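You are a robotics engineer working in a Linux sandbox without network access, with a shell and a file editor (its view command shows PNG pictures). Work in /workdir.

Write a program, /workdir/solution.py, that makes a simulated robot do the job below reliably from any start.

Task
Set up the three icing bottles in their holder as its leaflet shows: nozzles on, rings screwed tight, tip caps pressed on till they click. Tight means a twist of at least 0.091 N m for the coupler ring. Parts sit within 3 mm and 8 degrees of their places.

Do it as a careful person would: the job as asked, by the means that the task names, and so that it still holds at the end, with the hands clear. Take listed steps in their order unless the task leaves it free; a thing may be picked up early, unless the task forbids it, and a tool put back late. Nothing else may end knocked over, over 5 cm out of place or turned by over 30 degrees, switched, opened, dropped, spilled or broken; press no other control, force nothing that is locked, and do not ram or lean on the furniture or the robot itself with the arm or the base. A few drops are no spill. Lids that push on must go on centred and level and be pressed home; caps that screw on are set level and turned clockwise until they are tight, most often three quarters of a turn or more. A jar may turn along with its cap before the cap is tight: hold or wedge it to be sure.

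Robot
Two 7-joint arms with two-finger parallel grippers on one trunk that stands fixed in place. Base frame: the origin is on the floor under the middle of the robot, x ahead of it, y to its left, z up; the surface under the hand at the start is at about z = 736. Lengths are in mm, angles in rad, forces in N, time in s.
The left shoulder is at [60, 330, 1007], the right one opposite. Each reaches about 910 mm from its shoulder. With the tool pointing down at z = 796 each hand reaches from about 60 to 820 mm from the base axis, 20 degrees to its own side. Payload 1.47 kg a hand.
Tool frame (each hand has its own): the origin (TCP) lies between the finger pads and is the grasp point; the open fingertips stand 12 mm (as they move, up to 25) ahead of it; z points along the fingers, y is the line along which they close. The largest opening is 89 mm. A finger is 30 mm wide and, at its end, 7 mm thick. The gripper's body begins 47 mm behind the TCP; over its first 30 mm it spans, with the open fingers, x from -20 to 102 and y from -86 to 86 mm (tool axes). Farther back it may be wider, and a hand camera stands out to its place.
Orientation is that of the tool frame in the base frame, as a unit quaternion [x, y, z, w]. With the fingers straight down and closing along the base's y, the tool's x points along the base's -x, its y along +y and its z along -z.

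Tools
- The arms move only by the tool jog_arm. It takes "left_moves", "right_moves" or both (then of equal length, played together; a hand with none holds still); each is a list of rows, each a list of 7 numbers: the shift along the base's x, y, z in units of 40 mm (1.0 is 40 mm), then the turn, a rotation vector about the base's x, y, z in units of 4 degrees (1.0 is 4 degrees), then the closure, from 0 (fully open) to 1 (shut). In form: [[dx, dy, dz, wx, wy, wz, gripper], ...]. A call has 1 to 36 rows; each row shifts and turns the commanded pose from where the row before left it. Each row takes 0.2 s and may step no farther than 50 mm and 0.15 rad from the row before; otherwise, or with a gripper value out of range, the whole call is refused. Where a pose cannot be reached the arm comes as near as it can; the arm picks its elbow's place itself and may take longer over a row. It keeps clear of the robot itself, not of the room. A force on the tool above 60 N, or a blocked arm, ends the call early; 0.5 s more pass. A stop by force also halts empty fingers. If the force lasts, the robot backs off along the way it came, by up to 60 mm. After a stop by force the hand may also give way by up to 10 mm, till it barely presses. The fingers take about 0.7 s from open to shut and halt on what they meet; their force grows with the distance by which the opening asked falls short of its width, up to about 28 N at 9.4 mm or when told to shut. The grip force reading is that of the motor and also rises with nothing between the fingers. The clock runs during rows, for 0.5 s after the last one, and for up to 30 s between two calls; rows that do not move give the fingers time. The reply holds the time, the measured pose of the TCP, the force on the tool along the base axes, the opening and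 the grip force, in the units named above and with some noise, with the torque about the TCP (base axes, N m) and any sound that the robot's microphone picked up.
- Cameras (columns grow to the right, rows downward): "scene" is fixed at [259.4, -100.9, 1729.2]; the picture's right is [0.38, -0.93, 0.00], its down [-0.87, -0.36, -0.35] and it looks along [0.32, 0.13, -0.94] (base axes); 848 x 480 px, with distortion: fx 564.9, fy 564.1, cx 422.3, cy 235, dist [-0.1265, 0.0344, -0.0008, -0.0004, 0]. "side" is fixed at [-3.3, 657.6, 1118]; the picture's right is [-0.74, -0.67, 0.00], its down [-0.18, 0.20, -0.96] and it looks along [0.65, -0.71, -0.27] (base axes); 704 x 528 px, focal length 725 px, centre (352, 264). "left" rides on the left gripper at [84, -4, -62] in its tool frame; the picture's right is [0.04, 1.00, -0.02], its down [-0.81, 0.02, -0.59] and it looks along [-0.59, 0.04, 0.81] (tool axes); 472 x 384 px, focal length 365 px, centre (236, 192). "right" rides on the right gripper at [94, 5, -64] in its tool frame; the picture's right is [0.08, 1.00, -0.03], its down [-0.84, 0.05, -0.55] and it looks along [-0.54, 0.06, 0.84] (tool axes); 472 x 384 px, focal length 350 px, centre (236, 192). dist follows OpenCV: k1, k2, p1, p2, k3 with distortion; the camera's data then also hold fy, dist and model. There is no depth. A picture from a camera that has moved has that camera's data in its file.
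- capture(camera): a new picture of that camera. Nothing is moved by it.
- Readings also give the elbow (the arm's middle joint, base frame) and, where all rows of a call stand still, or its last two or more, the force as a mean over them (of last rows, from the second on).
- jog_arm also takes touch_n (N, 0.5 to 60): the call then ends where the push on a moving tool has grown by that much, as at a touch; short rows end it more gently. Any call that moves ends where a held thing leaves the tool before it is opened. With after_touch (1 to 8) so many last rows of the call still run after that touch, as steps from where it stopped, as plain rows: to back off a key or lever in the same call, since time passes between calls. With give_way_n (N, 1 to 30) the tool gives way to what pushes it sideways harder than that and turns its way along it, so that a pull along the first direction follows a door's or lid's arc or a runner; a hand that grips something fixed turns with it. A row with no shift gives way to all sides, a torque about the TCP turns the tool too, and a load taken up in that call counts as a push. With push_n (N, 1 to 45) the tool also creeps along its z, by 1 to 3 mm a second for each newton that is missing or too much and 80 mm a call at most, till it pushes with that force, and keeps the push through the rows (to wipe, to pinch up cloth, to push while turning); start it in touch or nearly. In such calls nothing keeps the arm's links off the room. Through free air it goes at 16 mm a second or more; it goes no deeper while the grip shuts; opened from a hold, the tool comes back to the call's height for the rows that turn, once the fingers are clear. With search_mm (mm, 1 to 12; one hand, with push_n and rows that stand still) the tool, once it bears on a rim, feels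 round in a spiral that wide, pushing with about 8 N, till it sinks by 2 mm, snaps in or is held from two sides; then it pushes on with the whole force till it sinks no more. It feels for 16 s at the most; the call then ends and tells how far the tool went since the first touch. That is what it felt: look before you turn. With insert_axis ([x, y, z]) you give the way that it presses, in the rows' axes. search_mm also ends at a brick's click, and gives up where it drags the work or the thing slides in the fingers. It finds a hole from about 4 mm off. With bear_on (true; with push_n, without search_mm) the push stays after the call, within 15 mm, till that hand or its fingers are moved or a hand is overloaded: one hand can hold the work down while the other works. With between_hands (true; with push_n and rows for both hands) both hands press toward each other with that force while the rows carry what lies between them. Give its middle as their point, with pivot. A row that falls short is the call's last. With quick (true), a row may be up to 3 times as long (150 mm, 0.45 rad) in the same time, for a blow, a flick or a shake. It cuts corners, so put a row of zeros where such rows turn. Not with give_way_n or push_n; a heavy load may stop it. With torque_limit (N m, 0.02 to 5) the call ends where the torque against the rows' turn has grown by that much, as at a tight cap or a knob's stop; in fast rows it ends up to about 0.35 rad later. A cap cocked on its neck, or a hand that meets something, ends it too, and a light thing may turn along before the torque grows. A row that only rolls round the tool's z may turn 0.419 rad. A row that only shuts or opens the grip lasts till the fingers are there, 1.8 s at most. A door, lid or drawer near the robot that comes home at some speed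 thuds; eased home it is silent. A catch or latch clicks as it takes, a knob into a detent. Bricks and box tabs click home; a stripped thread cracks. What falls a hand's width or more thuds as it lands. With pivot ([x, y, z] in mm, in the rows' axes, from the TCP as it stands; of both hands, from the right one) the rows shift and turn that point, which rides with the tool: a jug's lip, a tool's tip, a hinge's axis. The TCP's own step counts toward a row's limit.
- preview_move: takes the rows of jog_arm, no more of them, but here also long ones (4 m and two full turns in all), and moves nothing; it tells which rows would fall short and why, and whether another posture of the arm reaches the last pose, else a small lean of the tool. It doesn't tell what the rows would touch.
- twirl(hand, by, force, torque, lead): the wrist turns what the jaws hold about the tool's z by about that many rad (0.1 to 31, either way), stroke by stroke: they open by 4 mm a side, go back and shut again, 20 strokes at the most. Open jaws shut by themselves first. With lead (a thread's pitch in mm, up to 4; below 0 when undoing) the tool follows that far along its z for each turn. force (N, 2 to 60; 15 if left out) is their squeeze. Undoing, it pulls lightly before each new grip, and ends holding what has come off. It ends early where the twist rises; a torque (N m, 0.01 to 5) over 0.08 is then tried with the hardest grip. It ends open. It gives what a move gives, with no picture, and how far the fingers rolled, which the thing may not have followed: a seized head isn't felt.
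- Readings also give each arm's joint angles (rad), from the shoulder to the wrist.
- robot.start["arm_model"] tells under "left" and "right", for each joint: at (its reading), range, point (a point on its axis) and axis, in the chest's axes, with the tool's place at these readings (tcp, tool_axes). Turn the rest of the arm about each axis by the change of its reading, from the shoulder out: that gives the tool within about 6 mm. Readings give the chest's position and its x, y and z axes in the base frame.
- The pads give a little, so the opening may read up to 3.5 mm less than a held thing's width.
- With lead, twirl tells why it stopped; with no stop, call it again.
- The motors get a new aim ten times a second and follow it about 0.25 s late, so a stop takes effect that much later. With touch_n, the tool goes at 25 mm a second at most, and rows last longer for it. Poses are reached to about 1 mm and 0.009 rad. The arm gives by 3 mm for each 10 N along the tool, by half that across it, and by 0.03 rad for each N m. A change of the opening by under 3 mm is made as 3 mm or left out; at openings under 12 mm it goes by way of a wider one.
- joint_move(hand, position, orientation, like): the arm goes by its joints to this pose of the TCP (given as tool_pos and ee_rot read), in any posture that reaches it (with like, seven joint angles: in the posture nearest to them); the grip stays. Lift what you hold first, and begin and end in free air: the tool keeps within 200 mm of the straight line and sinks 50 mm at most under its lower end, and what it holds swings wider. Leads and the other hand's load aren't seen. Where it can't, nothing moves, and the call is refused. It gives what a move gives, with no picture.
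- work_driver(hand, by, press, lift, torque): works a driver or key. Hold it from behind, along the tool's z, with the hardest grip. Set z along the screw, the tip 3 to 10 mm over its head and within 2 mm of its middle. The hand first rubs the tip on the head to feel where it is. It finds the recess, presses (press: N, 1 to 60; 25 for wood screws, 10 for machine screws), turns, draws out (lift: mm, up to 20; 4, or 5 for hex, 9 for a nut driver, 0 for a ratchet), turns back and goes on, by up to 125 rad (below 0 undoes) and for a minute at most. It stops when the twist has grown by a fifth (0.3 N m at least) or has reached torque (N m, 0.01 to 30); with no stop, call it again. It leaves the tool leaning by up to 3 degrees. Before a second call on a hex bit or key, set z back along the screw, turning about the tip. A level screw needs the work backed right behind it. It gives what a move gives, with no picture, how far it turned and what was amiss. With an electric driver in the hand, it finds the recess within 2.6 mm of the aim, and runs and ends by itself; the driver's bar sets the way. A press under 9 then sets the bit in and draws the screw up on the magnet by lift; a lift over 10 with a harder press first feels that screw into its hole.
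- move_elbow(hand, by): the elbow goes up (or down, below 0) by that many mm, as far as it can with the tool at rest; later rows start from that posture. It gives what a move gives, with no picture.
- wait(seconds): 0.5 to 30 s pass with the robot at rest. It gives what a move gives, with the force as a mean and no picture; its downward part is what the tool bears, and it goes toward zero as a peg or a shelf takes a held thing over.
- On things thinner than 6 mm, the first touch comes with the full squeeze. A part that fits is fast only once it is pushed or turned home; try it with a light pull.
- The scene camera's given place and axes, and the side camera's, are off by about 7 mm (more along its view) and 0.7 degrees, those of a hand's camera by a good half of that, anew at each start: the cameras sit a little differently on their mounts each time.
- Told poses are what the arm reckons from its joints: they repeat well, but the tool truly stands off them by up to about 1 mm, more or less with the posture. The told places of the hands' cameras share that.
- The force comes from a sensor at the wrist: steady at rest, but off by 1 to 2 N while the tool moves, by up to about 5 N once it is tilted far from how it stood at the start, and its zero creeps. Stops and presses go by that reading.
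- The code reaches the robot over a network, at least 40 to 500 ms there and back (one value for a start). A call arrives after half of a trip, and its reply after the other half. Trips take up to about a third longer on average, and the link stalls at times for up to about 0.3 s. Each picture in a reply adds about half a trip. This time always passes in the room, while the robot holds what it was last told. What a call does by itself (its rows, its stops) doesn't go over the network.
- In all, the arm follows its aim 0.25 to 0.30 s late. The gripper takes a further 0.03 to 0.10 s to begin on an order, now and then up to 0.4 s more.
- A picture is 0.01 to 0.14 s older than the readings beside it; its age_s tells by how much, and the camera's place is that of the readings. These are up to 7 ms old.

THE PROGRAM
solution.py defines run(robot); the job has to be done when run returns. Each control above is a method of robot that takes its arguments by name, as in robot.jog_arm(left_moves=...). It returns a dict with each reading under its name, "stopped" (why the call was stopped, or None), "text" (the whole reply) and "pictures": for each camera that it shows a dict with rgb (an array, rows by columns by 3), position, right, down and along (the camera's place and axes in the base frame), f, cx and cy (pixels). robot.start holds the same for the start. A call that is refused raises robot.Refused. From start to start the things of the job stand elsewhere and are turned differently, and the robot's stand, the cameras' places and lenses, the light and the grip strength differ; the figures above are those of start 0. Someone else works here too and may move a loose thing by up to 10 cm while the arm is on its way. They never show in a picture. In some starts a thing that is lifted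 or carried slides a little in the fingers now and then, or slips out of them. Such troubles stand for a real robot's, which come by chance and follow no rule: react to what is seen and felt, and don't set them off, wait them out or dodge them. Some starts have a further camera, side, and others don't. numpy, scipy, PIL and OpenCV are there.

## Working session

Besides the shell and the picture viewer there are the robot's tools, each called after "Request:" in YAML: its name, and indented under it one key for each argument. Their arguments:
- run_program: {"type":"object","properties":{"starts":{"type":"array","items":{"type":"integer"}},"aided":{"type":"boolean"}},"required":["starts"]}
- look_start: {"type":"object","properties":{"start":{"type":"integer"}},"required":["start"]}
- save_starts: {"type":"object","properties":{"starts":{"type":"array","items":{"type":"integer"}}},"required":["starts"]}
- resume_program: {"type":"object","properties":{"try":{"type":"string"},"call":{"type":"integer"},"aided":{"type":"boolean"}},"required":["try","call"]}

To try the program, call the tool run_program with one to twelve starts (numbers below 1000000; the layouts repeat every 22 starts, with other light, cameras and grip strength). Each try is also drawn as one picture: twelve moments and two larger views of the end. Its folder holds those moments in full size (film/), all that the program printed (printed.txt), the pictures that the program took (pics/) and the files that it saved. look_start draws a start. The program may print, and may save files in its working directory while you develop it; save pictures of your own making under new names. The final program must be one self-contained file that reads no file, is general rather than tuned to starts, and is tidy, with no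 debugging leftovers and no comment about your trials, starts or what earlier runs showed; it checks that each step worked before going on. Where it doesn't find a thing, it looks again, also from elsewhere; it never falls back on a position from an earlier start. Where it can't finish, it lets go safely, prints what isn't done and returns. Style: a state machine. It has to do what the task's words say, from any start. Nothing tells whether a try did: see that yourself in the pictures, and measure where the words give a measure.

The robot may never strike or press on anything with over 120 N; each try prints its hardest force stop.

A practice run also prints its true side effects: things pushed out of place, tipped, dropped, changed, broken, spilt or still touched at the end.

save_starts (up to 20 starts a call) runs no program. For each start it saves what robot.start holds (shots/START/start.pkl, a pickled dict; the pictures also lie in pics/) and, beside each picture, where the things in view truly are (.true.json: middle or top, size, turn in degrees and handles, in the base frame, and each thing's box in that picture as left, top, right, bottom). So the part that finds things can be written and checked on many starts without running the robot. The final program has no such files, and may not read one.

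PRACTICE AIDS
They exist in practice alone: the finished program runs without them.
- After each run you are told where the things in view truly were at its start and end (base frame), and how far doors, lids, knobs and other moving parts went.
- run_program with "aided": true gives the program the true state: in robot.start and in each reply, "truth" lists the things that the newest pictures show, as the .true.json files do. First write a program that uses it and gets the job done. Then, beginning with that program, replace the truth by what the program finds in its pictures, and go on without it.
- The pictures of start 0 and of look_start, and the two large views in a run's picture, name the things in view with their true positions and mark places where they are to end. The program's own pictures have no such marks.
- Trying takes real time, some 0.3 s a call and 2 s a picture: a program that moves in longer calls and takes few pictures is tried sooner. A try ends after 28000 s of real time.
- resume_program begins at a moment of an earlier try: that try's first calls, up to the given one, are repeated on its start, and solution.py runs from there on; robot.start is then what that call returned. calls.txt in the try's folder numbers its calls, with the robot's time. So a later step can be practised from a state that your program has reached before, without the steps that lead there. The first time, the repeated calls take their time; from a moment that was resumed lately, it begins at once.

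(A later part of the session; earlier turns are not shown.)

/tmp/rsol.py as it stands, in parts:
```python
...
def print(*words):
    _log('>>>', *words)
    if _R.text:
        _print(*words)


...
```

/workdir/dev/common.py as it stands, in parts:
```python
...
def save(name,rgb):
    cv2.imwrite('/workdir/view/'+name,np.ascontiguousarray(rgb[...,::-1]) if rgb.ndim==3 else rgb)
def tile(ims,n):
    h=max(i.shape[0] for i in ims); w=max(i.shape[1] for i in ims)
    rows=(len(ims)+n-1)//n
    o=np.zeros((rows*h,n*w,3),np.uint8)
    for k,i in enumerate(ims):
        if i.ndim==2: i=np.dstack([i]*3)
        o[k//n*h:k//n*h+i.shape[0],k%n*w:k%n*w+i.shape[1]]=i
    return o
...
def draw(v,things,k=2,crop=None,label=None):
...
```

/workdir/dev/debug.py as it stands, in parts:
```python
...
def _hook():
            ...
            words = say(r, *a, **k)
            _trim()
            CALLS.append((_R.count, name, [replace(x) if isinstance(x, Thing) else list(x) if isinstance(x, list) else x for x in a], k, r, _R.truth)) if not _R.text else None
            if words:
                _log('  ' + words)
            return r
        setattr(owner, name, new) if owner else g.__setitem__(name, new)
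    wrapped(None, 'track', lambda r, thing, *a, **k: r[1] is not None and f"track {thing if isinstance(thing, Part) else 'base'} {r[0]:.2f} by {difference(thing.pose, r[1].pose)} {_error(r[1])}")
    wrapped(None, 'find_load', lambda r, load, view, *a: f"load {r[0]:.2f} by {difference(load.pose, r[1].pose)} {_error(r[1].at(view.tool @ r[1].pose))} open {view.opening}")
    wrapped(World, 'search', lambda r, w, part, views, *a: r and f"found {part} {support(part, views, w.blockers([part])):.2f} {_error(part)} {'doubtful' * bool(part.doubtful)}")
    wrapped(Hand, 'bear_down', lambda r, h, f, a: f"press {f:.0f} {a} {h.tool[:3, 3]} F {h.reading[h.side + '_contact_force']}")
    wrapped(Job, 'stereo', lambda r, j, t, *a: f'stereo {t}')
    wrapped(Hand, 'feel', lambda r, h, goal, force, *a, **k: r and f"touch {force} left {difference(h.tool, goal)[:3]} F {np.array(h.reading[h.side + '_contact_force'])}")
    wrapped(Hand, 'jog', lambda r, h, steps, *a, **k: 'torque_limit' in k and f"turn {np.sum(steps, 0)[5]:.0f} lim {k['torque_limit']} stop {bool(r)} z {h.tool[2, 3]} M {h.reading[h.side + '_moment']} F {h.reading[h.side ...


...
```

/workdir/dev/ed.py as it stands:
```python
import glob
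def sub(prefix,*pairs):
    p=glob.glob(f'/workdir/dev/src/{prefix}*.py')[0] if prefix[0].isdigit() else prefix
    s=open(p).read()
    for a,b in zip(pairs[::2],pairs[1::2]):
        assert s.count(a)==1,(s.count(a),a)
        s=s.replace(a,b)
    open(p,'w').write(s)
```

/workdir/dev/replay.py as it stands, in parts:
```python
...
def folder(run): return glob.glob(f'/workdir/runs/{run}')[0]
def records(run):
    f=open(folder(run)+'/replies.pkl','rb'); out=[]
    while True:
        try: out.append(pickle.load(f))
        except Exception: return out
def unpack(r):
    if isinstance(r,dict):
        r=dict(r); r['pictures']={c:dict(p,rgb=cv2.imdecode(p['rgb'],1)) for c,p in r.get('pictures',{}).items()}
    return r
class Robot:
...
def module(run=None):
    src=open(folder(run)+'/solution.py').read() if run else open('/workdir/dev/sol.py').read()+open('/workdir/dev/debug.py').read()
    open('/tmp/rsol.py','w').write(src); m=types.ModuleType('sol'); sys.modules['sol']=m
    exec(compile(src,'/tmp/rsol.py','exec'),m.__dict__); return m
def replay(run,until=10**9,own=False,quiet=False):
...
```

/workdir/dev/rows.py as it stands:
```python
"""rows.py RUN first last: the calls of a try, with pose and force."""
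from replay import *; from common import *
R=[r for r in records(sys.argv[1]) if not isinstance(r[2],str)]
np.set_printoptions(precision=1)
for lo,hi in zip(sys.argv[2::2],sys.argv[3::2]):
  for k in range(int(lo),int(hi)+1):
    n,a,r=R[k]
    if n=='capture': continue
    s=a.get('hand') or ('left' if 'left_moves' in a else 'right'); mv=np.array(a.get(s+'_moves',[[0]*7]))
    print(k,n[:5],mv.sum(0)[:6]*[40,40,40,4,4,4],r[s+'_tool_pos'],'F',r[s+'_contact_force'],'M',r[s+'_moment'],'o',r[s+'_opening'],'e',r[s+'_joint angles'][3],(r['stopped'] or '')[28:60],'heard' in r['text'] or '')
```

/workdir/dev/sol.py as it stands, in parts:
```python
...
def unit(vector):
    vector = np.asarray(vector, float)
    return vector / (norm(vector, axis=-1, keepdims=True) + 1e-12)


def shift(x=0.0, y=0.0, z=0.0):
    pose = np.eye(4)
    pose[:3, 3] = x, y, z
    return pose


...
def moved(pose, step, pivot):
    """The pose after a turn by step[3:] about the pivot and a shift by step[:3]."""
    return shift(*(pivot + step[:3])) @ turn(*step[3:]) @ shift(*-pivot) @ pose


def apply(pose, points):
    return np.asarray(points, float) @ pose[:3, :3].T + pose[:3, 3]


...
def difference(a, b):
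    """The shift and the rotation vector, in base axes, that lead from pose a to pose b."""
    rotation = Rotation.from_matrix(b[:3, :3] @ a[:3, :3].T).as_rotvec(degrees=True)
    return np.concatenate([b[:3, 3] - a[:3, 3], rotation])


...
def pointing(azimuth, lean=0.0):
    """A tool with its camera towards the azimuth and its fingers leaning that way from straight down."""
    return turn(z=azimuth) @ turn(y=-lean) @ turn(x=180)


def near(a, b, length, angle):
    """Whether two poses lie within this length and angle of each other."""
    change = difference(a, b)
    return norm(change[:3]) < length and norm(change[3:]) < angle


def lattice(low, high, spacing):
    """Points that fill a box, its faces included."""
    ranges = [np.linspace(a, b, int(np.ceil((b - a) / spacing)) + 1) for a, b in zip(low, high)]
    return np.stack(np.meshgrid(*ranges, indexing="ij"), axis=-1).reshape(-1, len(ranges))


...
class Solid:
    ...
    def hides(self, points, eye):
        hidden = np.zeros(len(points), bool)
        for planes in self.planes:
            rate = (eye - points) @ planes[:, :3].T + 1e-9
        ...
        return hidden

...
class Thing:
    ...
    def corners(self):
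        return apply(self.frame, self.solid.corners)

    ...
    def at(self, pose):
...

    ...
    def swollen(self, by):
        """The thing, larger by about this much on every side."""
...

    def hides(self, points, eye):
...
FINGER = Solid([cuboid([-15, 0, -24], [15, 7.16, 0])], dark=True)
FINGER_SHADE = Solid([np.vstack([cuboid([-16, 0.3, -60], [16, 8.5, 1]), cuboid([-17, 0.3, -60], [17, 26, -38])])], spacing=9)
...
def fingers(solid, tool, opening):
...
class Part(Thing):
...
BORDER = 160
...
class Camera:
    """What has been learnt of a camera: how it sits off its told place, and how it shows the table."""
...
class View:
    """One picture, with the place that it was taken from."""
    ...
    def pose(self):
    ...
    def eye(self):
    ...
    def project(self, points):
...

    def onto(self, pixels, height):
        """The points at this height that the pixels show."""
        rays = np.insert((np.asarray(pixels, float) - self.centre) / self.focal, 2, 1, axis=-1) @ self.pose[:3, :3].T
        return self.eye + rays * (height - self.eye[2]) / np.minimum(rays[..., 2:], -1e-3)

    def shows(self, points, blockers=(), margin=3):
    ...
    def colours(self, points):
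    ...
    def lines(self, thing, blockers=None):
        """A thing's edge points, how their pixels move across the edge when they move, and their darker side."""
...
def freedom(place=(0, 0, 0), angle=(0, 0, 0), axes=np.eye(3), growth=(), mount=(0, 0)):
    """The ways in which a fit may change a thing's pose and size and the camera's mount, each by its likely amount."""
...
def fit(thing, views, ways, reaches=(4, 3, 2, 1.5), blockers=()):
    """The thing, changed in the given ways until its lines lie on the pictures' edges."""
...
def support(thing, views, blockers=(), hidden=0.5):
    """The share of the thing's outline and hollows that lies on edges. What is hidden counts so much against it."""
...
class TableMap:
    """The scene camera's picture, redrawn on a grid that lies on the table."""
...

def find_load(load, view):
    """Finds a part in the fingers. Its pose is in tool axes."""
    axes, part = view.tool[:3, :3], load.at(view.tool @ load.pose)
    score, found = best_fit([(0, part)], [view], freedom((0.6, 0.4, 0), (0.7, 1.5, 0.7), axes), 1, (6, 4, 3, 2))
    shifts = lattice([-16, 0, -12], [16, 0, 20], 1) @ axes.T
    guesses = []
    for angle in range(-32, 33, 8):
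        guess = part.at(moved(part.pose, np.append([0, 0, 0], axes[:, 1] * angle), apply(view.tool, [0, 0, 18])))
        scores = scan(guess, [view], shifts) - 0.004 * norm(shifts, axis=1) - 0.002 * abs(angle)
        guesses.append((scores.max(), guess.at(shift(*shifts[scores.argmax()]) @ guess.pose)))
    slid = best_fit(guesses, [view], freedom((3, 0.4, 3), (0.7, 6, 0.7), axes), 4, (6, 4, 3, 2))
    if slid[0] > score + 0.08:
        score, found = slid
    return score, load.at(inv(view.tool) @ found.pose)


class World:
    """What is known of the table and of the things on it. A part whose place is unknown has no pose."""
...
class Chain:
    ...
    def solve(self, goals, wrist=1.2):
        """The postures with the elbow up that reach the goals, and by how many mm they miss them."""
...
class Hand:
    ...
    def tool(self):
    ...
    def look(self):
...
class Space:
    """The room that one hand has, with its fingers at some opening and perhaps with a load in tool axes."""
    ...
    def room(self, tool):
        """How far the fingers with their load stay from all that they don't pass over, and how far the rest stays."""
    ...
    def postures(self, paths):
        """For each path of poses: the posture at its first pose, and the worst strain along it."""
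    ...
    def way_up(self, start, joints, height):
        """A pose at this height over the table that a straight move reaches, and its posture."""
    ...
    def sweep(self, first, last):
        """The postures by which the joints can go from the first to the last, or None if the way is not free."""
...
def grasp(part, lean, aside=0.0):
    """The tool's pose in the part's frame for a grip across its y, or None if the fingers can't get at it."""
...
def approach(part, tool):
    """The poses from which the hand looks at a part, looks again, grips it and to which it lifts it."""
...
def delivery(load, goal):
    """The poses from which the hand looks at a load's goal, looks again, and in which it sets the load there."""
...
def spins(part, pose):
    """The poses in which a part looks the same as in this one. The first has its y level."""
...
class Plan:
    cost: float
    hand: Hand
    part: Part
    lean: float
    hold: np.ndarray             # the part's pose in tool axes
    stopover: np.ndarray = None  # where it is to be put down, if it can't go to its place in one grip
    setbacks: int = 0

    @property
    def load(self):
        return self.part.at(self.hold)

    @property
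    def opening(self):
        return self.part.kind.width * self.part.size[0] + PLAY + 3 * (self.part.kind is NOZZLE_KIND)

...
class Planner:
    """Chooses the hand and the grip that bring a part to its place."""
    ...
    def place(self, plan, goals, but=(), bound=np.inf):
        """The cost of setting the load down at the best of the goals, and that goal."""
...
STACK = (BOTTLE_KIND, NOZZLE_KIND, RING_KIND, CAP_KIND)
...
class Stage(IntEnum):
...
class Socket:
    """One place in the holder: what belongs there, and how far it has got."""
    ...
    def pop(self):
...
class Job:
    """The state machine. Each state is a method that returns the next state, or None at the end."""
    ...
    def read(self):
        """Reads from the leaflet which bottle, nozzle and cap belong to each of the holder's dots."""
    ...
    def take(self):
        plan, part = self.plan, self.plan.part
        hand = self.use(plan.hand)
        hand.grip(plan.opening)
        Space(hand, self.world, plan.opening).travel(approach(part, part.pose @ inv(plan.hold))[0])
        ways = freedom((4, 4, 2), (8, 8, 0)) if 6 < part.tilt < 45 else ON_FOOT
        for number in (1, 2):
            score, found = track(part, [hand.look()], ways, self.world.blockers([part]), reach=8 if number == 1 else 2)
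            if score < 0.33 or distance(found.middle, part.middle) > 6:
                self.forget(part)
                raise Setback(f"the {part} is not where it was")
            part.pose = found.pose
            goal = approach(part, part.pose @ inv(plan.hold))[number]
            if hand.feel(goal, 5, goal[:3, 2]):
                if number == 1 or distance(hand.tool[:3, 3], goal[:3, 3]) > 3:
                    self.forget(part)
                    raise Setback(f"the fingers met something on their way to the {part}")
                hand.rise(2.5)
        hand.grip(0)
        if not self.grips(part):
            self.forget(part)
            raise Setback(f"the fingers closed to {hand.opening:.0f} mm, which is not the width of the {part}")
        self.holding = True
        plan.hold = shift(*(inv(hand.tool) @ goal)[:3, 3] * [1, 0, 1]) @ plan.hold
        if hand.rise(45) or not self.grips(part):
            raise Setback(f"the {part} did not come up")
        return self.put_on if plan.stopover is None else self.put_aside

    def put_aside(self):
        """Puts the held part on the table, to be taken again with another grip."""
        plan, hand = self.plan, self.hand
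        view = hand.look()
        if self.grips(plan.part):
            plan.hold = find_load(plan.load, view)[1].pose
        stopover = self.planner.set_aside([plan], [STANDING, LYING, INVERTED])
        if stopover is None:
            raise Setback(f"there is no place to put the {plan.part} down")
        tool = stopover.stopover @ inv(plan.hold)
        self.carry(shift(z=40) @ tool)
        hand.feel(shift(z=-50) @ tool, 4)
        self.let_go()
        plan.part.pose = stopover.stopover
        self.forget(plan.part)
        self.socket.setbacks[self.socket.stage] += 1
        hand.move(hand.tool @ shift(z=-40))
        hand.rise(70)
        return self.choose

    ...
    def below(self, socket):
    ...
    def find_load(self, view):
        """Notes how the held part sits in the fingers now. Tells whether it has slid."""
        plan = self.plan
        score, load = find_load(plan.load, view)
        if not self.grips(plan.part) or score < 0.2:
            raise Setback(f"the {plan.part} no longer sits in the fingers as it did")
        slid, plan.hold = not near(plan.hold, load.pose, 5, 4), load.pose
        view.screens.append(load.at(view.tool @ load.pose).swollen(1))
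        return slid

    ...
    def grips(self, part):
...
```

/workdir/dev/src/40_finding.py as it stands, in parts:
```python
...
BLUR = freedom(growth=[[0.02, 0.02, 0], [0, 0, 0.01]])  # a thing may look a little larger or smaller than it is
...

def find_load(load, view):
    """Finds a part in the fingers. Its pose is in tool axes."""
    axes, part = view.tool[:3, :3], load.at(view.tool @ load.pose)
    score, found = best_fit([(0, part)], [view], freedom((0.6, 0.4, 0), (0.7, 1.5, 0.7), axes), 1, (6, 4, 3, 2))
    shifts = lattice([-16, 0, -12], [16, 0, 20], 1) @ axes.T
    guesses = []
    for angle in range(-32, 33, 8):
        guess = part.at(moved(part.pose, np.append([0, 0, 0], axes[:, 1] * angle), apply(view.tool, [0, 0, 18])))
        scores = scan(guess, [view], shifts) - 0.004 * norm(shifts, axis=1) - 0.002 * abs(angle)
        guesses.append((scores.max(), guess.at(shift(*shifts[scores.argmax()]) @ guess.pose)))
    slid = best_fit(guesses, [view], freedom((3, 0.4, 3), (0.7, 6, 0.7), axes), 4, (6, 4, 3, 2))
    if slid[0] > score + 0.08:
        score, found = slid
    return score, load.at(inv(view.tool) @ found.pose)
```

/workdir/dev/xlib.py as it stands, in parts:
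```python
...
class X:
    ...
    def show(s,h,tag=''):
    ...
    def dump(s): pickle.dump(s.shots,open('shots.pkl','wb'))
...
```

```bash
cd /workdir/dev; awk '/TAKE pink bottle/{f=1} f{print} /did not go into/{exit}' ../runs/015_start11/log.txt | sed -E 's/ +/ /g; s/\[ /[/g' | cut -c1-170 | head -14; echo; awk '/RELOCATE/{f=1} f{print} /TAKE gold nozzle/{if(f)exit}' ../runs/015_start11/log.txt | sed -E 's/ +/ /g; s/\[ /[/g' | cut -c1-170; grep -A8 "549 #338" ../runs/015_start11/log.txt | sed -E 's/ +/ /g; s/\[ /[/g' | cut -c1-170 | head -12
```

```text
[237 #139] TAKE pink bottle left lean 100 cost 18 socket 2 stopover
[249 #146] track pink bottle 0.91 by [0.1 -0.1 -0. -0. -0. 0.3] err [-0.4 -0.1 1. ] tilt 90/90
[253 #148] track pink bottle 0.84 by [0.1 -0.1 -0.1 0. -0. 0.1] err [-0.3 -0.2 0.9] tilt 90/90
[258 #151] PUT_ASIDE
[258 #152] load 0.41 by [0.1 -0.2 -0.6 -0.1 -0.8 0.2] err [-0.8 -0. -0.5] tilt 91/90 open 38.0
[268 #156] touch 4 left [-1. -0.2 -51.6] F [-0.3 0.2 0.4]
[272 #159] SEARCH
[281 #167] stereo [412. 204. 748.4]
[281 #167] found pink bottle 0.85 err [-1. -0.5 0.7] tilt 90/90 doubtful
[281 #167] STUDY
[298 #176] found pink bottle 0.85 err [-0.7 -0.1 1.1] tilt 90/90 doubtful
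[298 #176] TAKE pink bottle left lean 65 cost 33 socket 2 
[306 #180] track pink bottle 0.84 by [-0.3 0.2 -0. 0. 0. 0.1] err [-1. 0. 1.1] tilt 90/90
[310 #182] track pink bottle 0.86 by [-0. -0.2 -0.2 -0. -0. 0. ] err [-1. -0.2 0.9] tilt 90/90

[386 #230] RELOCATE
[404 #242] stereo [603.1 76.5 749.3]
[404 #242] track base 0.95 by [0. -0.3 0. 0. 0. -0.1] err [-0.8 -0.8 0.3] tilt 0/0
[404 #242] SEARCH
[411 #248] stereo [376. 136. 748.4]
[411 #248] found pink bottle 0.90 err [-0.6 0.2 0.8] tilt 0/0 
[411 #248] TAKE green bottle left lean 0 cost 0 socket 1 
[417 #252] track green bottle 0.89 by [0. -0.2 0. 0. -0. 0.8] err [-0.1 -0.8 0.4] tilt 0/0
[422 #254] track green bottle 0.81 by [0.3 0.1 -0. -0. 0. 0.2] err [0.2 -0.7 0.4] tilt 0/0
[427 #257] PUT_ON
[433 #261] load 0.60 by [-1.7 0.1 3. 0.2 -0.2 0.1] err [-2.1 0.2 -2.8] tilt 0/1 open 38.3
[433 #261] track base 0.92 by [-0.4 -0.1 0. 0. 0. -0.1] err [-1.3 -1. 0.3] tilt 0/0
[435 #263] load 0.64 by [-0.4 -0.6 -0. 0.2 -0.2 -0.2] err [-2. -0.1 -2.9] tilt 0/0 open 38.3
[435 #263] track base 0.91 by [-0.1 0.5 0. 0. 0. -0. ] err [-1.4 -0.5 0.3] tilt 0/0
[438 #264] touch 4 left [0.4 0.7 -9.6] F [-0.4 0.6 -0.1]
[442 #267] CHECK
[442 #268] track green bottle 0.88 by [1.3 -1. -0. 0.2 -0.7 0.2] err [-0.6 -0.1 -0.7] tilt 1/0
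[442 #268] TAKE pink bottle left lean 0 cost 1 socket 2 
[445 #271] track pink bottle 0.94 by [0.2 0.1 0. -0. 0. -0.1] err [-0.4 0.3 0.9] tilt 0/0
[451 #273] track pink bottle 0.95 by [-0.1 -0.1 -0.1 0. 0. -0.1] err [-0.4 0.2 0.7] tilt 0/0
[456 #276] PUT_ON
[461 #280] load 0.64 by [-1.1 0.2 2.7 0. 0.3 0.1] err [-2.1 -0. -1.9] tilt 0/0 open 38.0
[461 #280] track base 0.90 by [0.1 -0.4 -0. 0. 0. 0. ] err [-1.3 -0.9 0.3] tilt 0/0
[462 #282] load 0.64 by [-0.2 -0.1 -0. 0.1 -0. 0. ] err [-2.2 -0.1 -2. ] tilt 0/0 open 38.0
[462 #282] track base 0.86 by [0.2 0. -0. 0. 0. -0. ] err [-1. -0.9 0.3] tilt 0/0
[466 #283] touch 4 left [-0.2 -0.1 -10.3] F [-0.5 0.5 -0.2]
[470 #286] CHECK
[470 #287] track pink bottle 0.91 by [1.5 0.2 -0. -0.1 -0.8 0. ] err [-1.7 -0.2 -0.7] tilt 1/0
[470 #287] TAKE blue bottle left lean 0 cost 1 socket 0 
[474 #290] track blue bottle 0.91 by [0.3 0.1 -0. -0. 0. -0.2] err [-0.4 -0.4 1. ] tilt 0/0
[480 #292] track blue bottle 0.93 by [0.1 -0.1 -0.1 -0. -0. -0.2] err [-0.3 -0.5 0.8] tilt 0/0
[485 #295] PUT_ON
[489 #299] load 0.60 by [-2.2 0.4 3.9 -0.1 -0.7 0.2] err [-1.6 0.3 -2.8] tilt 1/0 open 38.0
[489 #299] track base 0.93 by [-0.1 -0.1 0. 0. 0. 0.1] err [-1.1 -0.9 0.3] tilt 0/0
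[491 #301] load 0.62 by [-0.6 -0.1 -0. 0.1 -0.4 -0.1] err [-2. -0.6 -3.4] tilt 0/1 open 38.0
[491 #301] track base 0.90 by [-0.2 -0. 0. 0. 0. -0. ] err [-1.3 -1. 0.3] tilt 0/0
[493 #302] touch 4 left [0.5 0.6 -30.9] F [-0.4 0.5 -1.8]
[496 #304] touch 4 left [-1.4 -0.1 -32.9] F [-0.1 0.8 0. ]
[499 #306] touch 4 left [-0. 0.4 -9. ] F [-0.5 -0.1 0. ]
[503 #309] CHECK
[503 #310] track blue bottle 0.86 by [0.5 1.4 0. -0.3 -0.7 0. ] err [-0.8 -0.5 -0.6] tilt 1/0
[503 #310] TAKE gold nozzle right lean 100 cost 64 socket 0 
[549 #338] stereo [392. -200. 748.4]
[549 #338] found gold nozzle 0.61 err [-0.9 -0.9 0.2] tilt 102/102 doubtful
[549 #338] STUDY
[566 #349] found gold nozzle 0.66 err [-0.7 -0.3 0.1] tilt 102/102 doubtful
[566 #349] TAKE gold nozzle right lean 100 cost 89 socket 0 
[574 #354] track gold nozzle 0.72 by [-0.3 -0.2 -0. 0. -0. -0.6] err [-0.9 -0.5 0. ] tilt 102/102
[577 #356] track gold nozzle 0.82 by [0.2 0.1 -0.1 0. 0. -0.2] err [-0.6 -0.4 -0.1] tilt 102/102
[582 #359] PUT_ON
[595 #364] load 0.59 by [-0.9 0.3 3.4 -0. 6.5 0. ] err [1.6 -1.1 -1.3] tilt 6/1 open 15.5
[595 #364] track blue bottle 0.65 by [1.1 1.5 0. 0. 0. 0. ] err [0.4 -0.7 -0.6] tilt 0/0
[598 #367] load 0.56 by [-0.1 -0.1 -0. -0. -0.1 -0. ] err [1.7 -1.1 -1.4] tilt 0/6 open 15.5
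```

```bash
cd /workdir/dev; cat > pics.py <<'E'
"""pics.py RUN n n n: tiles the pictures of these calls"""
from replay import *; from common import *
R=records(sys.argv[1]); ims=[]
ok=[r for r in R if not isinstance(r[2],str)]
for n in map(int,sys.argv[2:]):
    r=unpack(ok[n][2])
    for c,p in r['pictures'].items():
        im=p['rgb'].copy(); cv2.putText(im,f'{n} {c}',(4,16),0,.5,(255,255,0),1); ims.append(im)
save('a.png',tile(ims,3))
E
grep -E "load|track pink" ../runs/015_start11/log.txt | awk -F'[#\\]]' '$2>180 && $2<225{print $2}' | tr '\n' ' '; python3 pics.py 015_start11 $(grep -E "load|track pink" ../runs/015_start11/log.txt | awk -F'[#\\]]' '$2>180 && $2<221{print $2}')
```

```text
182 189 192 198 217 220 222 
```

View /workdir/view/a.png

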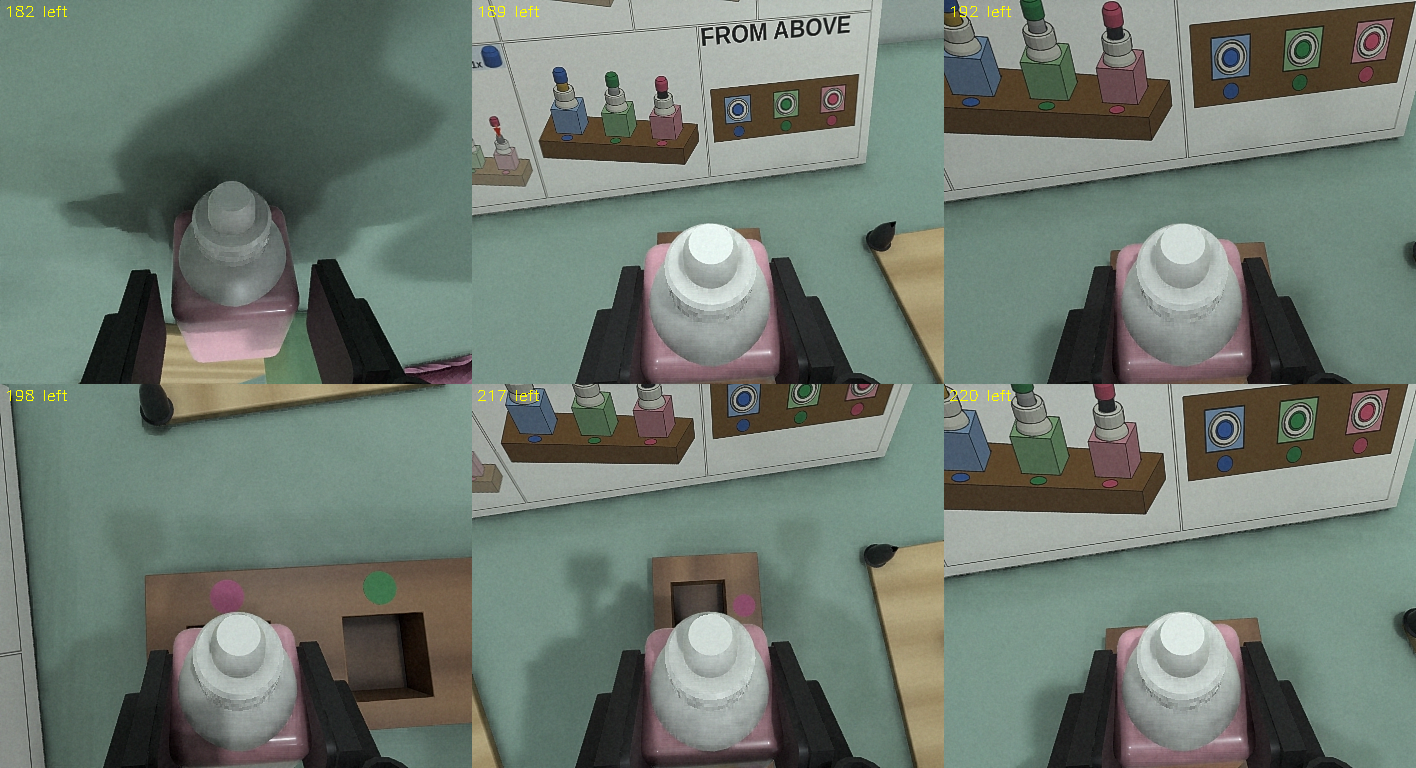

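```bash
cd /workdir/dev; cat > seg.sh <<'E'
#!/bin/bash
# seg.sh RUN lo hi: log lines between call numbers
awk -F'[#\\]]' -v a=$2 -v b=$3 '$2>=a && $2<=b' /workdir/runs/$1/log.txt | sed -E 's/ +/ /g; s/\[ /[/g' | cut -c1-170
E
chmod +x seg.sh; ./seg.sh 015_start11 183 198
```

```text
[315 #185] PUT_ON
[325 #189] load 0.23 by [4. -0.1 9.7 0.1 7.3 0.1] err [4. -1.6 0.5] tilt 7/0 open 38.0
[328 #192] load 0.44 by [12.3 -0.1 14. 0.1 22.3 -0.2] err [5. -1.3 -0.5] tilt 22/8 open 38.0
[337 #198] load 0.47 by [-0.2 -0.1 0. -0. 0. -0. ] err [-0.1 -4.8 -0.5] tilt 0/28 open 38.0
[337 #198] track base 0.85 by [0.6 -0.3 -0. 0. 0. -0.1] err [-0.3 -0.2 0.3] tilt 0/0
```

```bash
cd /workdir/dev; cat > loads.py <<'E'
"""Caches the find_load calls of runs: (view parts, load, truth)."""
from replay import *; import pickle
for run in sys.argv[1:]:
    m=replay(run,own=True,quiet=True); out=[]
    for n,name,a,k,r,T in m.CALLS:
        if name=='find_load':
            load,v=a
            out.append(dict(run=run,n=n,kind=load.kind.name,colour=load.colour,pose=load.pose,size=load.size,truth=T,found=r[1].pose,score=r[0],
              view={k:x for k,x in v.__dict__.items() if k in('tool','opening','focal','centre','told')},image=v.image.astype(np.float16),mount=v.camera.mount,table=v.camera.table))
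    pickle.dump(out,open(f'cache/loads_{run}.pkl','wb')); print(run,len(out))
E
time python3 loads.py 015_start11 && python3 loads.py 015_start18
cat > lcommon.py <<'E'
from common import *; import sol; from sol import *
def cases(pattern='*'):
    for f in sorted(glob.glob(f'/workdir/dev/cache/loads_{pattern}.pkl')):
        for c in pickle.load(open(f,'rb')):
            v=View.__new__(View); v.__dict__.update(c['view']); v.image=c['image'].astype(np.float32); v.camera=Camera(c['mount'],c['table'])
            v.screens=fingers(FINGER_SHADE,v.tool,v.opening)
            K={k.name:k for k in STACK}[c['kind']]
            yield c,v,Part(K.solids[c['colour']],c['pose'],c['size'],K,c['colour'])
E
cat > t11.py <<'E'
from lcommon import *
ims=[]
for c,v,load in cases('015_start11'):
    if c['n'] in (152,189,261,324,364,389):
        p=load.at(v.tool@load.pose); ims.append(draw(v,[p]+fingers(FINGER,v.tool,v.opening),2,(p.middle,120),f"{c['n']} {support(p,[v]):.2f}"))
save('a.png',tile(ims,3))
E
python3 t11.py
```

```text
015_start11 32
015_start18 18
real	1m35.835s
user	1m44.743s
sys	0m0.517s
```

View /workdir/view/a.png

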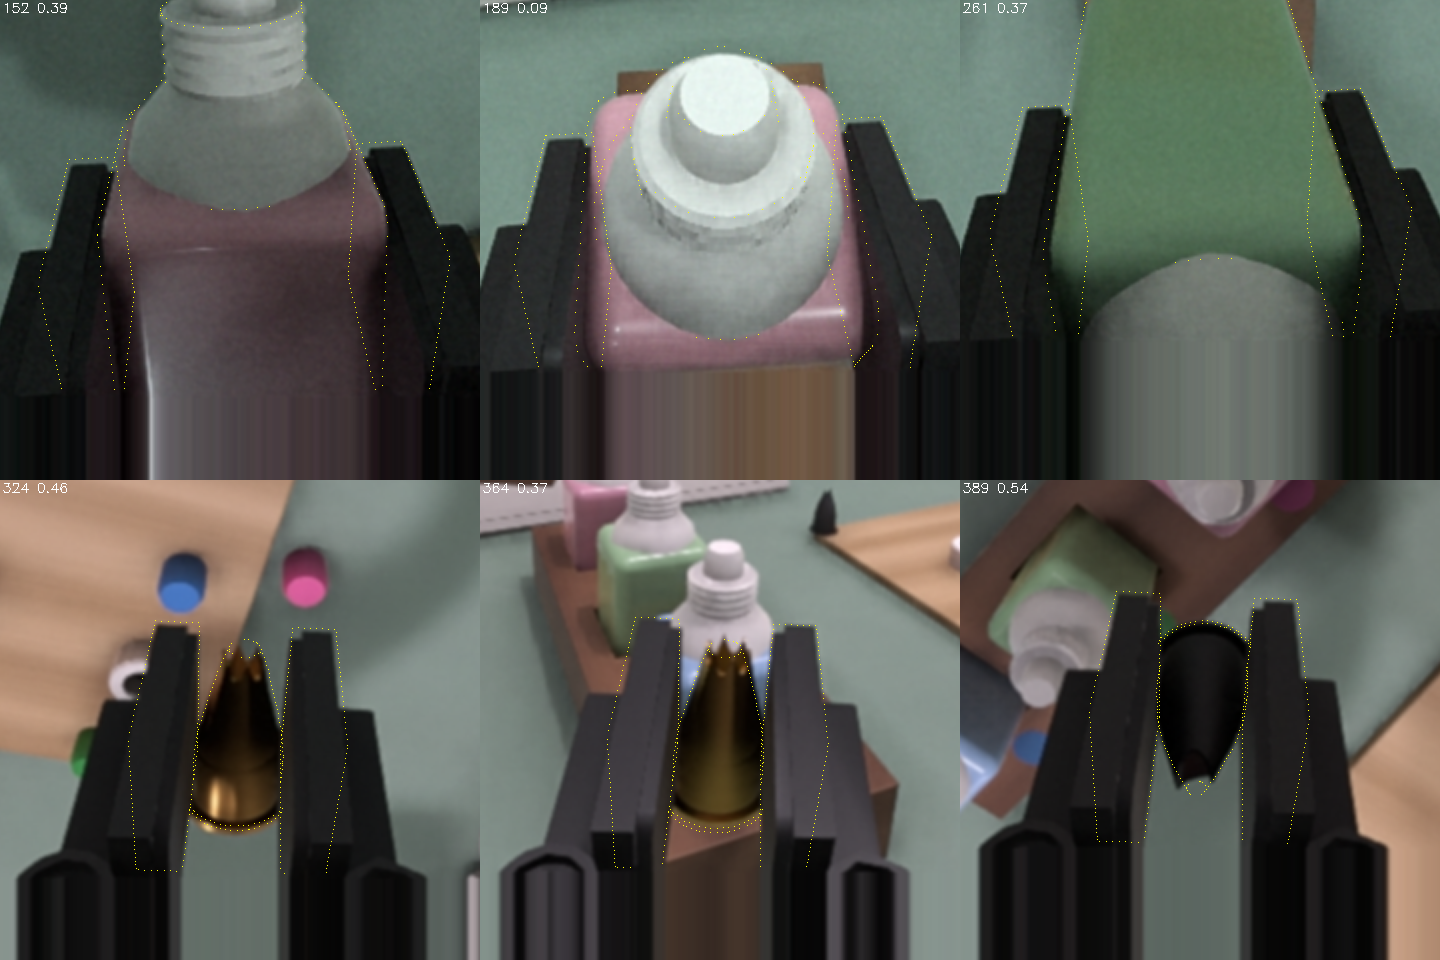

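```bash
cd /workdir/dev; cat > slides.py <<'E'
"""True movement of held things in tool axes, from the truth in recorded replies."""
from replay import *; from scipy.spatial.transform import Rotation as Ro
np.set_printoptions(precision=1,suppress=True,linewidth=200)
import os
for f in sorted(glob.glob(f'/workdir/runs/{sys.argv[1]}/replies.pkl')):
    run=f.split('/')[-2]; R=[r for r in records(run) if not isinstance(r[2],str)]
    T=[];last=None;held={};out=[];N=0
    for n,(name,a,r) in enumerate(R):
        if 'time_s' in r and 'left_opening' in r: last=r
        if r.get('pictures') and 'truth' in r: T=[t for t in r['truth'] if t['name'].split()[-1] in('bottle','nozzle','ring','cap')]
        for s in('left','right'):
            p=np.array(last[s+'_tool_pos']); M=Ro.from_quat(last[s+'_ee_rot']).as_matrix()
            if s+'_moves' in a:
                shut=a[s+'_moves'][-1][6]==1
                if shut and s not in held and T:
                    t=min(T,key=lambda t:np.linalg.norm(t['centre']-p-M[:,2]*15)); held[s]=(t['name'],(t['centre']-p)@M,last[s+'_opening']); N+=1
                if not shut: held.pop(s,None)
            if name=='capture' and a['camera']==s and s in held:
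                c=[t for t in T if t['name']==held[s][0]]
                if c:
                    t=min(c,key=lambda t:np.linalg.norm(t['centre']-p)); d=(t['centre']-p)@M-held[s][1]
                    if np.linalg.norm(d[::2])>1.8: out.append(f"#{n} {t['name']} {d} tilt {t['tilt']} open {held[s][2]}->{last[s+'_opening']}")
                else: out.append(f'#{n} {held[s][0]} gone')
    print(run,N,len(out),*out[:5],sep=' | ')
E
python3 slides.py '0[01][0-9]_*' 2>&1 | cut -c1-420
```

```text
009_start0 | 24 | 0
010_start1 | 21 | 0
010_start11 | 1 | 1 | #190 pink icing bottle [-5.9 -0.8  1.1] tilt 179 open 38.0->38.0
010_start18 | 2 | 0
010_start2 | 1 | 0
010_start21 | 2 | 45 | #248 green icing bottle [ 0.3 -0.5  3.7] tilt 1 open 42.3->42.3 | #252 green icing bottle [0.9 0.3 4.5] tilt 1 open 42.3->42.3 | #254 green icing bottle [ 0.7 -0.1  3.9] tilt 1 open 42.3->42.3 | #258 green icing bottle [-0.   0.3  4.5] tilt 1 open 42.3->42.3 | #260 green icing bottle [ 0.8 -0.3  4.3] tilt 1 open 42.3->42.3
010_start26 | 3 | 0
010_start3 | 21 | 0
010_start8 | 1 | 3 | #115 green icing bottle [-1.9 -1.3  0.4] tilt 0 open 40.0->40.0 | #127 green icing bottle [-1.7 -1.1  1.3] tilt 0 open 40.0->40.0 | #241 green icing bottle [-1.9 -1.4  0.2] tilt 0 open 40.0->40.0
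011_start0 | 0 | 0
011_start11 | 0 | 0
011_start2 | 0 | 0
011_start8 | 0 | 0
012_start8 | 15 | 0
013_start11 | 29 | 7 | #244 pink icing bottle [ 0.7 -1.   5. ] tilt 0 open 38.0->38.0 | #247 pink icing bottle [ 0.8 -0.4  4.3] tilt 2 open 38.0->38.0 | #747 blue icing bottle [-326.1 -278.4  -66.5] tilt 0 open 0.0->0.0 | #758 blue icing bottle [-322.7 -277.9  -66.6] tilt 0 open 0.0->0.0 | #772 pink tip cap [ 0.1 -0.5 -3.4] tilt 3 open 18.2->18.2
013_start2 | 31 | 5 | #501 pink tip cap [-476.  -305.2  -77.7] tilt 0 open 0.0->0.0 | #519 blue tip cap [-14.2  -0.8  24.3] tilt 0 open 0.0->0.0 | #532 blue tip cap [-12.4  -0.5  22.2] tilt 0 open 0.0->0.0 | #566 green tip cap [-6.4  0.6  1.6] tilt 0 open 0.0->0.0 | #579 green tip cap [-6.6 -0.1  1. ] tilt 0 open 0.0->0.0
013_start26 | 26 | 0
013_start8 | 22 | 0
015_start11 | 25 | 6 | #198 pink icing bottle [-2.6  1.   0.7] tilt 28 open 38.0->38.0 | #217 pink icing bottle [-1.5  0.4  1.4] tilt 28 open 38.0->38.0 | #220 pink icing bottle [-1.9  0.4  1.3] tilt 9 open 38.0->38.0 | #222 pink icing bottle [-2.2 -0.5  0.5] tilt 9 open 38.0->38.0 | #606 blue tip cap [-324.5 -276.8  -62.5] tilt 0 open 0.0->0.0
015_start18 | 16 | 2 | #472 blue tip cap [-331.4 -366.2  -48.3] tilt 0 open 0.0->0.0 | #480 blue tip cap [-329.9 -365.1  -50.3] tilt 0 open 0.0->0.0
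```

```bash
cd /workdir/dev; python3 - <<'E'
import ed,re
s=open('src/40_finding.py').read()
i=s.index('def find_load')
s=s[:i]+'''def find_load(load, before, view):
    """Finds a held part again by the edges that it showed before. Gives their match, and its pose in tool axes."""
    part, to_tool = load.at(before.tool @ load.pose), inv(before.tool)
    surface = np.vstack([part.surface[before.shows(part.surface, [part])], before.lines(part)[0]])
    edges = np.argwhere(before.edges[:, BORDER:-BORDER, BORDER:-BORDER] > 235)
    rays = unit(before.rays(edges[:, :0:-1]))
    nearest = surface[cKDTree(unit(surface - before.eye)).query(rays)[1]]
    points = before.eye + rays * norm(nearest - before.eye, axis=1, keepdims=True)
    own = part.swollen(1).hides(points + 150 * rays, before.eye)
    own &= before.shows(points + 150 * rays, [finger.swollen(0.7) for finger in before.screens[:2]])
    if own.sum() < 15:
        return 0, load
    some = np.flatnonzero(own)[::own.sum() // 150 + 1]
    shifts, down = lattice([-14, 0, -14], [14, 0, 21], 0.7), -view.tool[2, :3]
    odds = 0.012 * norm(shifts - 0.7 * np.outer(np.maximum(shifts @ down, 0), down), axis=1)
    options = []
    for angle in range(-36, 37, 2):
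        turned = moved(np.eye(4), np.array([0, 0, 0, 0, angle, 0]), np.array([0, 0, 18]))
        pixels = view.project(apply(view.tool, apply(turned @ to_tool, points[some]) + shifts[:, None]))
        columns, rows = np.clip(np.round(pixels).astype(int) + BORDER, 0, np.subtract(view.edges.shape[:0:-1], 1)).T
        matches = view.edges[edges[some, :1], rows, columns].mean(0) / 255
        best = (matches - odds).argmax()
        options.append((matches[best] - odds[best] - 0.004 * abs(angle), shift(*shifts[best]) @ turned))
    score, slide = max(options, key=lambda option: option[0])
    ways = freedom((0.6, 0.4, 0), (0.7, 1.5, 0.7), view.tool[:3, :3])
    found = fit(load.at(view.tool @ slide @ load.pose), [view], np.vstack([ways, BLUR]), (6, 4, 3, 2))
    return score, load.at(inv(view.tool) @ found.pose)


'''
open('src/40_finding.py','w').write(s)
ed.sub('30','''    def onto(self, pixels, height):
        """The points at this height that the pixels show."""
        rays = np.insert((np.asarray(pixels, float) - self.centre) / self.focal, 2, 1, axis=-1) @ self.pose[:3, :3].T
''','''    def rays(self, pixels):
        return np.insert((np.asarray(pixels, float) - self.centre) / self.focal, 2, 1, axis=-1) @ self.pose[:3, :3].T

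    def onto(self, pixels, height):
        """The points at this height that the pixels show."""
        rays = self.rays(pixels)
''')
E
python3 build.py; cat > t12.py <<'E'
from lcommon import *; import time
np.set_printoptions(precision=1)
last=None
for c,v,load in cases():
    if last and last[0]['run']==c['run'] and last[0]['kind']==c['kind'] and last[0]['colour']==c['colour'] and c['n']-last[0]['n']<20 and np.allclose(last[0]['found'],c['pose']):
        t=time.time(); s,f=find_load(first,last[1],v); print(c['n'],c['colour'],c['kind'],f'{s:.2f}',difference(first.pose,f.pose),f'{time.time()-t:.1f}')
    else: first=load
    last=c,v
E
python3 t12.py
```

```text
192 pink bottle 0.76 [-0.2 -0.2 -0.2  0.1 -0.3  0.2] 0.8
198 pink bottle 0.70 [-0.6 -0.2  2.6  0.1  1.6  0.1] 0.7
217 pink bottle 0.72 [-0.2 -0.1  0.6  0.1  0.8  0.2] 0.7
220 pink bottle 0.70 [ 0.2 -0.3  0.8  0.1  1.   0.1] 0.7
222 pink bottle 0.71 [-0.7 -0.1  1.5  0.   1.1  0.1] 0.7
263 green bottle 0.82 [ 0.  -0.4 -0.   0.4  0.3 -0.1] 0.7
282 pink bottle 0.94 [ 0.7  0.1 -0.   0.2  0.4  0.1] 0.6
301 blue bottle 0.88 [ 0.3  0.3 -0.7 -0.1  0.   0.1] 0.6
367 gold nozzle 0.83 [ 0.2  0.1  0.  -0.   0.1  0. ] 0.7
391 black nozzle 0.90 [-0.1 -0.1  0.7 -0.1 -0.1 -0. ] 0.6
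411 silver nozzle 0.92 [-0.6 -0.3 -0.   0.  -0.   0. ] 0.7
446 white ring 0.89 [ 0.4 -0.1 -0.   0.  -0.1  0. ] 0.6
487 white ring 0.93 [ 0.3 -0.2 -0.  -0.1 -0.2 -0. ] 0.8
527 white ring 0.93 [-0.3 -0.3 -0.  -0.  -0.3 -0. ] 0.7
568 blue cap 0.97 [ 0.  -0.1 -0.  -0.1  0.3  0. ] 0.6
590 green cap 0.98 [ 0.3 -0.1 -0.  -0.1  0.3  0. ] 0.8
630 pink cap 0.91 [-0.5 -0.4  0.  -0.   0.3 -0. ] 0.6
84 pink bottle 0.85 [ 0.9 -0.4 -0.7  0.2 -0.   0. ] 0.6
103 blue bottle 0.85 [ 0.3  0.6 -0.  -0.6  0.2  0.2] 0.7
122 green bottle 0.88 [ 0.5  0.5  0.7 -0.6  0.3  0.1] 0.6
145 black nozzle 0.78 [ 0.7  0.2 -0.7 -0.1 -0.1 -0. ] 0.6
164 silver nozzle 0.89 [ 0.8 -0.1 -0.7  0.1 -0.5  0. ] 0.6
351 white ring 0.88 [ 0.4 -0.1 -0.  -0.   0.1  0. ] 0.7
391 white ring 0.92 [ 0.  -0.1 -0.  -0.  -0.   0. ] 0.6
431 blue cap 0.97 [ 0.4 -0.  -0.   0.1  0.7 -0. ] 0.5
456 pink cap 0.85 [-0.5  0.1  0.7  0.1  0.6 -0. ] 0.6
```

```bash
cd /workdir/dev; python3 - <<'E'
import ed
ed.sub('40','lattice([-14, 0, -14], [14, 0, 21], 0.7)','lattice([-15, 0, -15], [15, 0, 21], 0.75)',
'''        matches = view.edges[edges[some, :1], rows, columns].mean(0) / 255
        best = (matches - odds).argmax()
        options.append((matches[best] - odds[best] - 0.004 * abs(angle), shift(*shifts[best]) @ turned))
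''','''        odds = 0.012 * lengths + 0.004 * abs(angle)
        scores = view.edges[edges[some, :1], rows, columns].mean(0) / 255 - odds - 0.07 * (odds > 0)
        options.append((scores.max(), shift(*shifts[scores.argmax()]) @ turned))
''','''    odds = 0.012 * norm(shifts - 0.7 * np.outer(np.maximum(shifts @ down, 0), down), axis=1)
''','''    lengths = norm(shifts - 0.7 * np.outer(np.maximum(shifts @ down, 0), down), axis=1)  # sliding down counts least
''')
ed.sub('60','''    setbacks: int = 0
''','''    view: View = None            # the last picture of it in the fingers
    setbacks: int = 0
''')
ed.sub('70','''        plan.hold = shift(*(inv(hand.tool) @ goal)[:3, 3] * [1, 0, 1]) @ plan.hold
''','''        plan.hold, plan.view = shift(*(inv(hand.tool) @ goal)[:3, 3] * [1, 0, 1]) @ plan.hold, hand.look()
''','''        view = hand.look()
        if self.grips(plan.part):
            plan.hold = find_load(plan.load, view)[1].pose
''','''        with suppress(Setback):
            self.find_load(hand.look())
''','''        score, load = find_load(plan.load, view)
''','''        score, load = find_load(plan.load, plan.view, view)
''','''        slid, plan.hold = not near(plan.hold, load.pose, 5, 4), load.pose
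''','''        slid, plan.hold, plan.view = not near(plan.hold, load.pose, 5, 4), load.pose, view
''')
ed.sub('debug.py','lambda r, load, view, *a:','lambda r, load, before, view:')
E
python3 build.py debug
cat > state.py <<'E'
"""state(run, n): the job's world and hands at a call, as objects of the current source (cached)."""
from replay import *; from common import *
import sol,os
def state(run,n):
    f=f'/workdir/dev/cache/state_{run}_{n}.pkl'
    if not os.path.exists(f):
        m=replay(run,n,own=True,quiet=True); sys.modules['sol']=sol; J=m._JOB; W=J.world; ix=lambda p:W.parts.index(p)
        v=W.chart.view
        d=dict(holder=(W.holder.pose,W.holder.size),leaflet=W.leaflet.pose,boards=[(b.pose,b.size) for b in W.boards],clutter=W.clutter,og=W.open_ground,
          chart={k:x for k,x in W.chart.__dict__.items() if k!='view'},view={k:x for k,x in v.__dict__.items() if k in('tool','opening','focal','centre','told','image')},cam=(v.camera.mount,v.camera.table),
          parts=[(p.kind.name,p.colour,p.pose,p.size) for p in W.parts],sockets=[(s.number,[ix(p) for p in s.stack],int(s.stage),{k.name:c for k,c in s.colours.items()}) for s in J.sockets],
          socket=J.socket and J.socket.number,hands=[(h.reading,h.closure,h.mishaps,h.camera.mount,h.camera.table) for h in J.hands],hand=J.hands.index(J.hand),
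          plan=J.plan and (J.hands.index(J.plan.hand),ix(J.plan.part),J.plan.lean,J.plan.hold,J.plan.stopover))
        pickle.dump(d,open(f,'wb'))
    d=pickle.load(open(f,'rb')); r=Robot.__new__(Robot); r.start=unpack(pickle.load(open(folder(run)+'/replies.pkl','rb'))[2]); J=sol.Job(r)
    W=J.world=sol.World(sol.Thing(sol.HOLDER,*d['holder']),sol.Thing(sol.LEAFLET,d['leaflet'])); K={k.name:k for k in sol.STACK}
    W.boards=[sol.Thing(sol.BOARD,*b) for b in d['boards']]; W.clutter,W.open_ground=d['clutter'],d['og']
    W.chart=sol.TableMap.__new__(sol.TableMap); W.chart.__dict__.update(d['chart']); v=W.chart.view=sol.View.__new__(sol.View); v.__dict__.update(d['view']); v.camera=sol.Camera(*d['cam']); v.screens=[]
    W.parts=[sol.Part(K[k].solids[c],p,s,K[k],c) for k,c,p,s in d['parts']]
    J.sockets=[sol.Socket(k,{K[a]:b for a,b in col.items()},[W.parts[i] for i in st],sol.Stage(sg)) for k,st,sg,col in d['sockets']]
    J.socket=None if d['socket'] is None else J.sockets[d['socket']]
    for h,(h.reading,h.closure,h.mishaps,h.camera.mount,h.camera.table) in zip(J.hands,d['hands']): pass
    J.hand=J.hands[d['hand']]; J.planner=sol.Planner(J.hands,W)
    if d['plan']: h,p,*rest=d['plan']; J.plan=sol.Plan(0,J.hands[h],W.parts[p],*rest)
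    return J
E
cat > t13.py <<'E'
from state import *; from sol import *
def why(sp,goal):
    hand=sp.hand; posture=sp.chain.solve(goal[None])[0][0]; print('from',hand.tool[:3,3],hand.joints,'to',goal[:3,3],goal[:3,2],posture)
    for height in (160,210,260,320,390):
        top,first=sp.way_up(hand.tool,hand.joints,height); t2,last=sp.way_up(goal,posture,height)
        print(height,top[:3,3],t2[:3,3],last,sp.sweep(first,last) is not None)
J=state('015_start11',321); plan=J.plan; place=J.goal(J.socket)
goal=J.planner.place(plan,spins(plan.part,place),J.below(J.socket))[1]
sp=Space(J.hand,J.world,J.hand.opening,plan.load,[plan.part]); g=delivery(plan.load,goal)[0]; why(sp,g); print(sp.room(g))
E
python3 t13.py
```

```text
end of record
from [ 715.2 -237.1  762.1] [ 0.1  0.9  0.   1.3 -0.   1.  -0. ] to [435.  155.8 845.4] [ 0.8 -0.5  0.2] [ 1.3  1.3  0.   1.1 -1.4  1.9  2.3]
160 [ 715.2 -237.1  893.4] [435.  155.8 893.4] [ 1.3  1.2 -0.   1.2 -1.5  1.9  2.3] False
210 [ 715.2 -237.1  943.4] [435.  155.8 943.4] [ 1.3  1.  -0.   1.2 -1.5  1.9  2.3] False
260 [ 715.2 -237.1  993.4] [435.  155.8 993.4] [ 1.4  0.9 -0.   1.3 -1.5  1.9  2.2] False
320 [ 655.8 -245.5 1053.4] [ 398.4  108.3 1053.4] [ 1.4  0.6  0.   1.6 -1.5  2.   2.2] False
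390 [ 655.8 -245.5 1123.4] [ 398.4  108.3 1123.4] [ 1.4  0.5 -0.   1.6 -1.5  2.   2.1] False
(np.float64(66.93319646785827), np.float64(10.687638330261848))
```

```bash
cd /workdir/dev; cat > t14.py <<'E'
from state import *; from sol import *
J=state('015_start18',168); W=J.world; part=[p for p in W.parts if str(p)=='gold nozzle'][0]
print(part.middle,part.axis,part.tilt,W.scale,W.table,part.corners[:,2].min())
h=J.hands[1]
for lean in (90,95,100,108,115):
    for spun in spins(part,part.pose):
        if (spun@pointing(0,lean))[2,2]<-.4 and abs(spun[2,1])<.25:
            g=grasp(part.at(spun),lean)
            if g is None: continue
            sp=Space(h,W,Plan(0,h,part,lean,None).opening,but=[part]); path=approach(part,spun@g); j,c=sp.postures([path])
            print(lean,round(spun[2,1],2),c,np.array([sp.room(t) for t in path]).ravel())
E
python3 t14.py; python3 pics.py 015_start18 55 59 62 66 2>&1 | tail -1; ./rows.py 2>/dev/null; python3 - <<'E'
import sys; sys.path.insert(0,'/workdir/dev')
from replay import *
R=[r for r in records('015_start18') if not isinstance(r[2],str)]
print([n for n in range(50,68) if R[n][0]=='capture'])
E
```

```text
end of record
[ 737.5 -165.4  746.2] [ 1.   0.1 -0.2] 102.04157511152611 0.9901360693157114 739.769906044999 738.617853719991
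95 0.0 [inf] [ 34.4 -13.2  13.7 -10.9   6.7 -12.2  30.1  -8.2]
100 0.0 [21.4] [ 39.7 -11.5  14.7  -9.    8.3  -4.9  29.8 -10.2]
108 0.0 [0.] [ 48.1   7.3  16.7 -10.    9.1 -11.3  29.5  -4.3]
[52, 55, 58, 62, 66]
```

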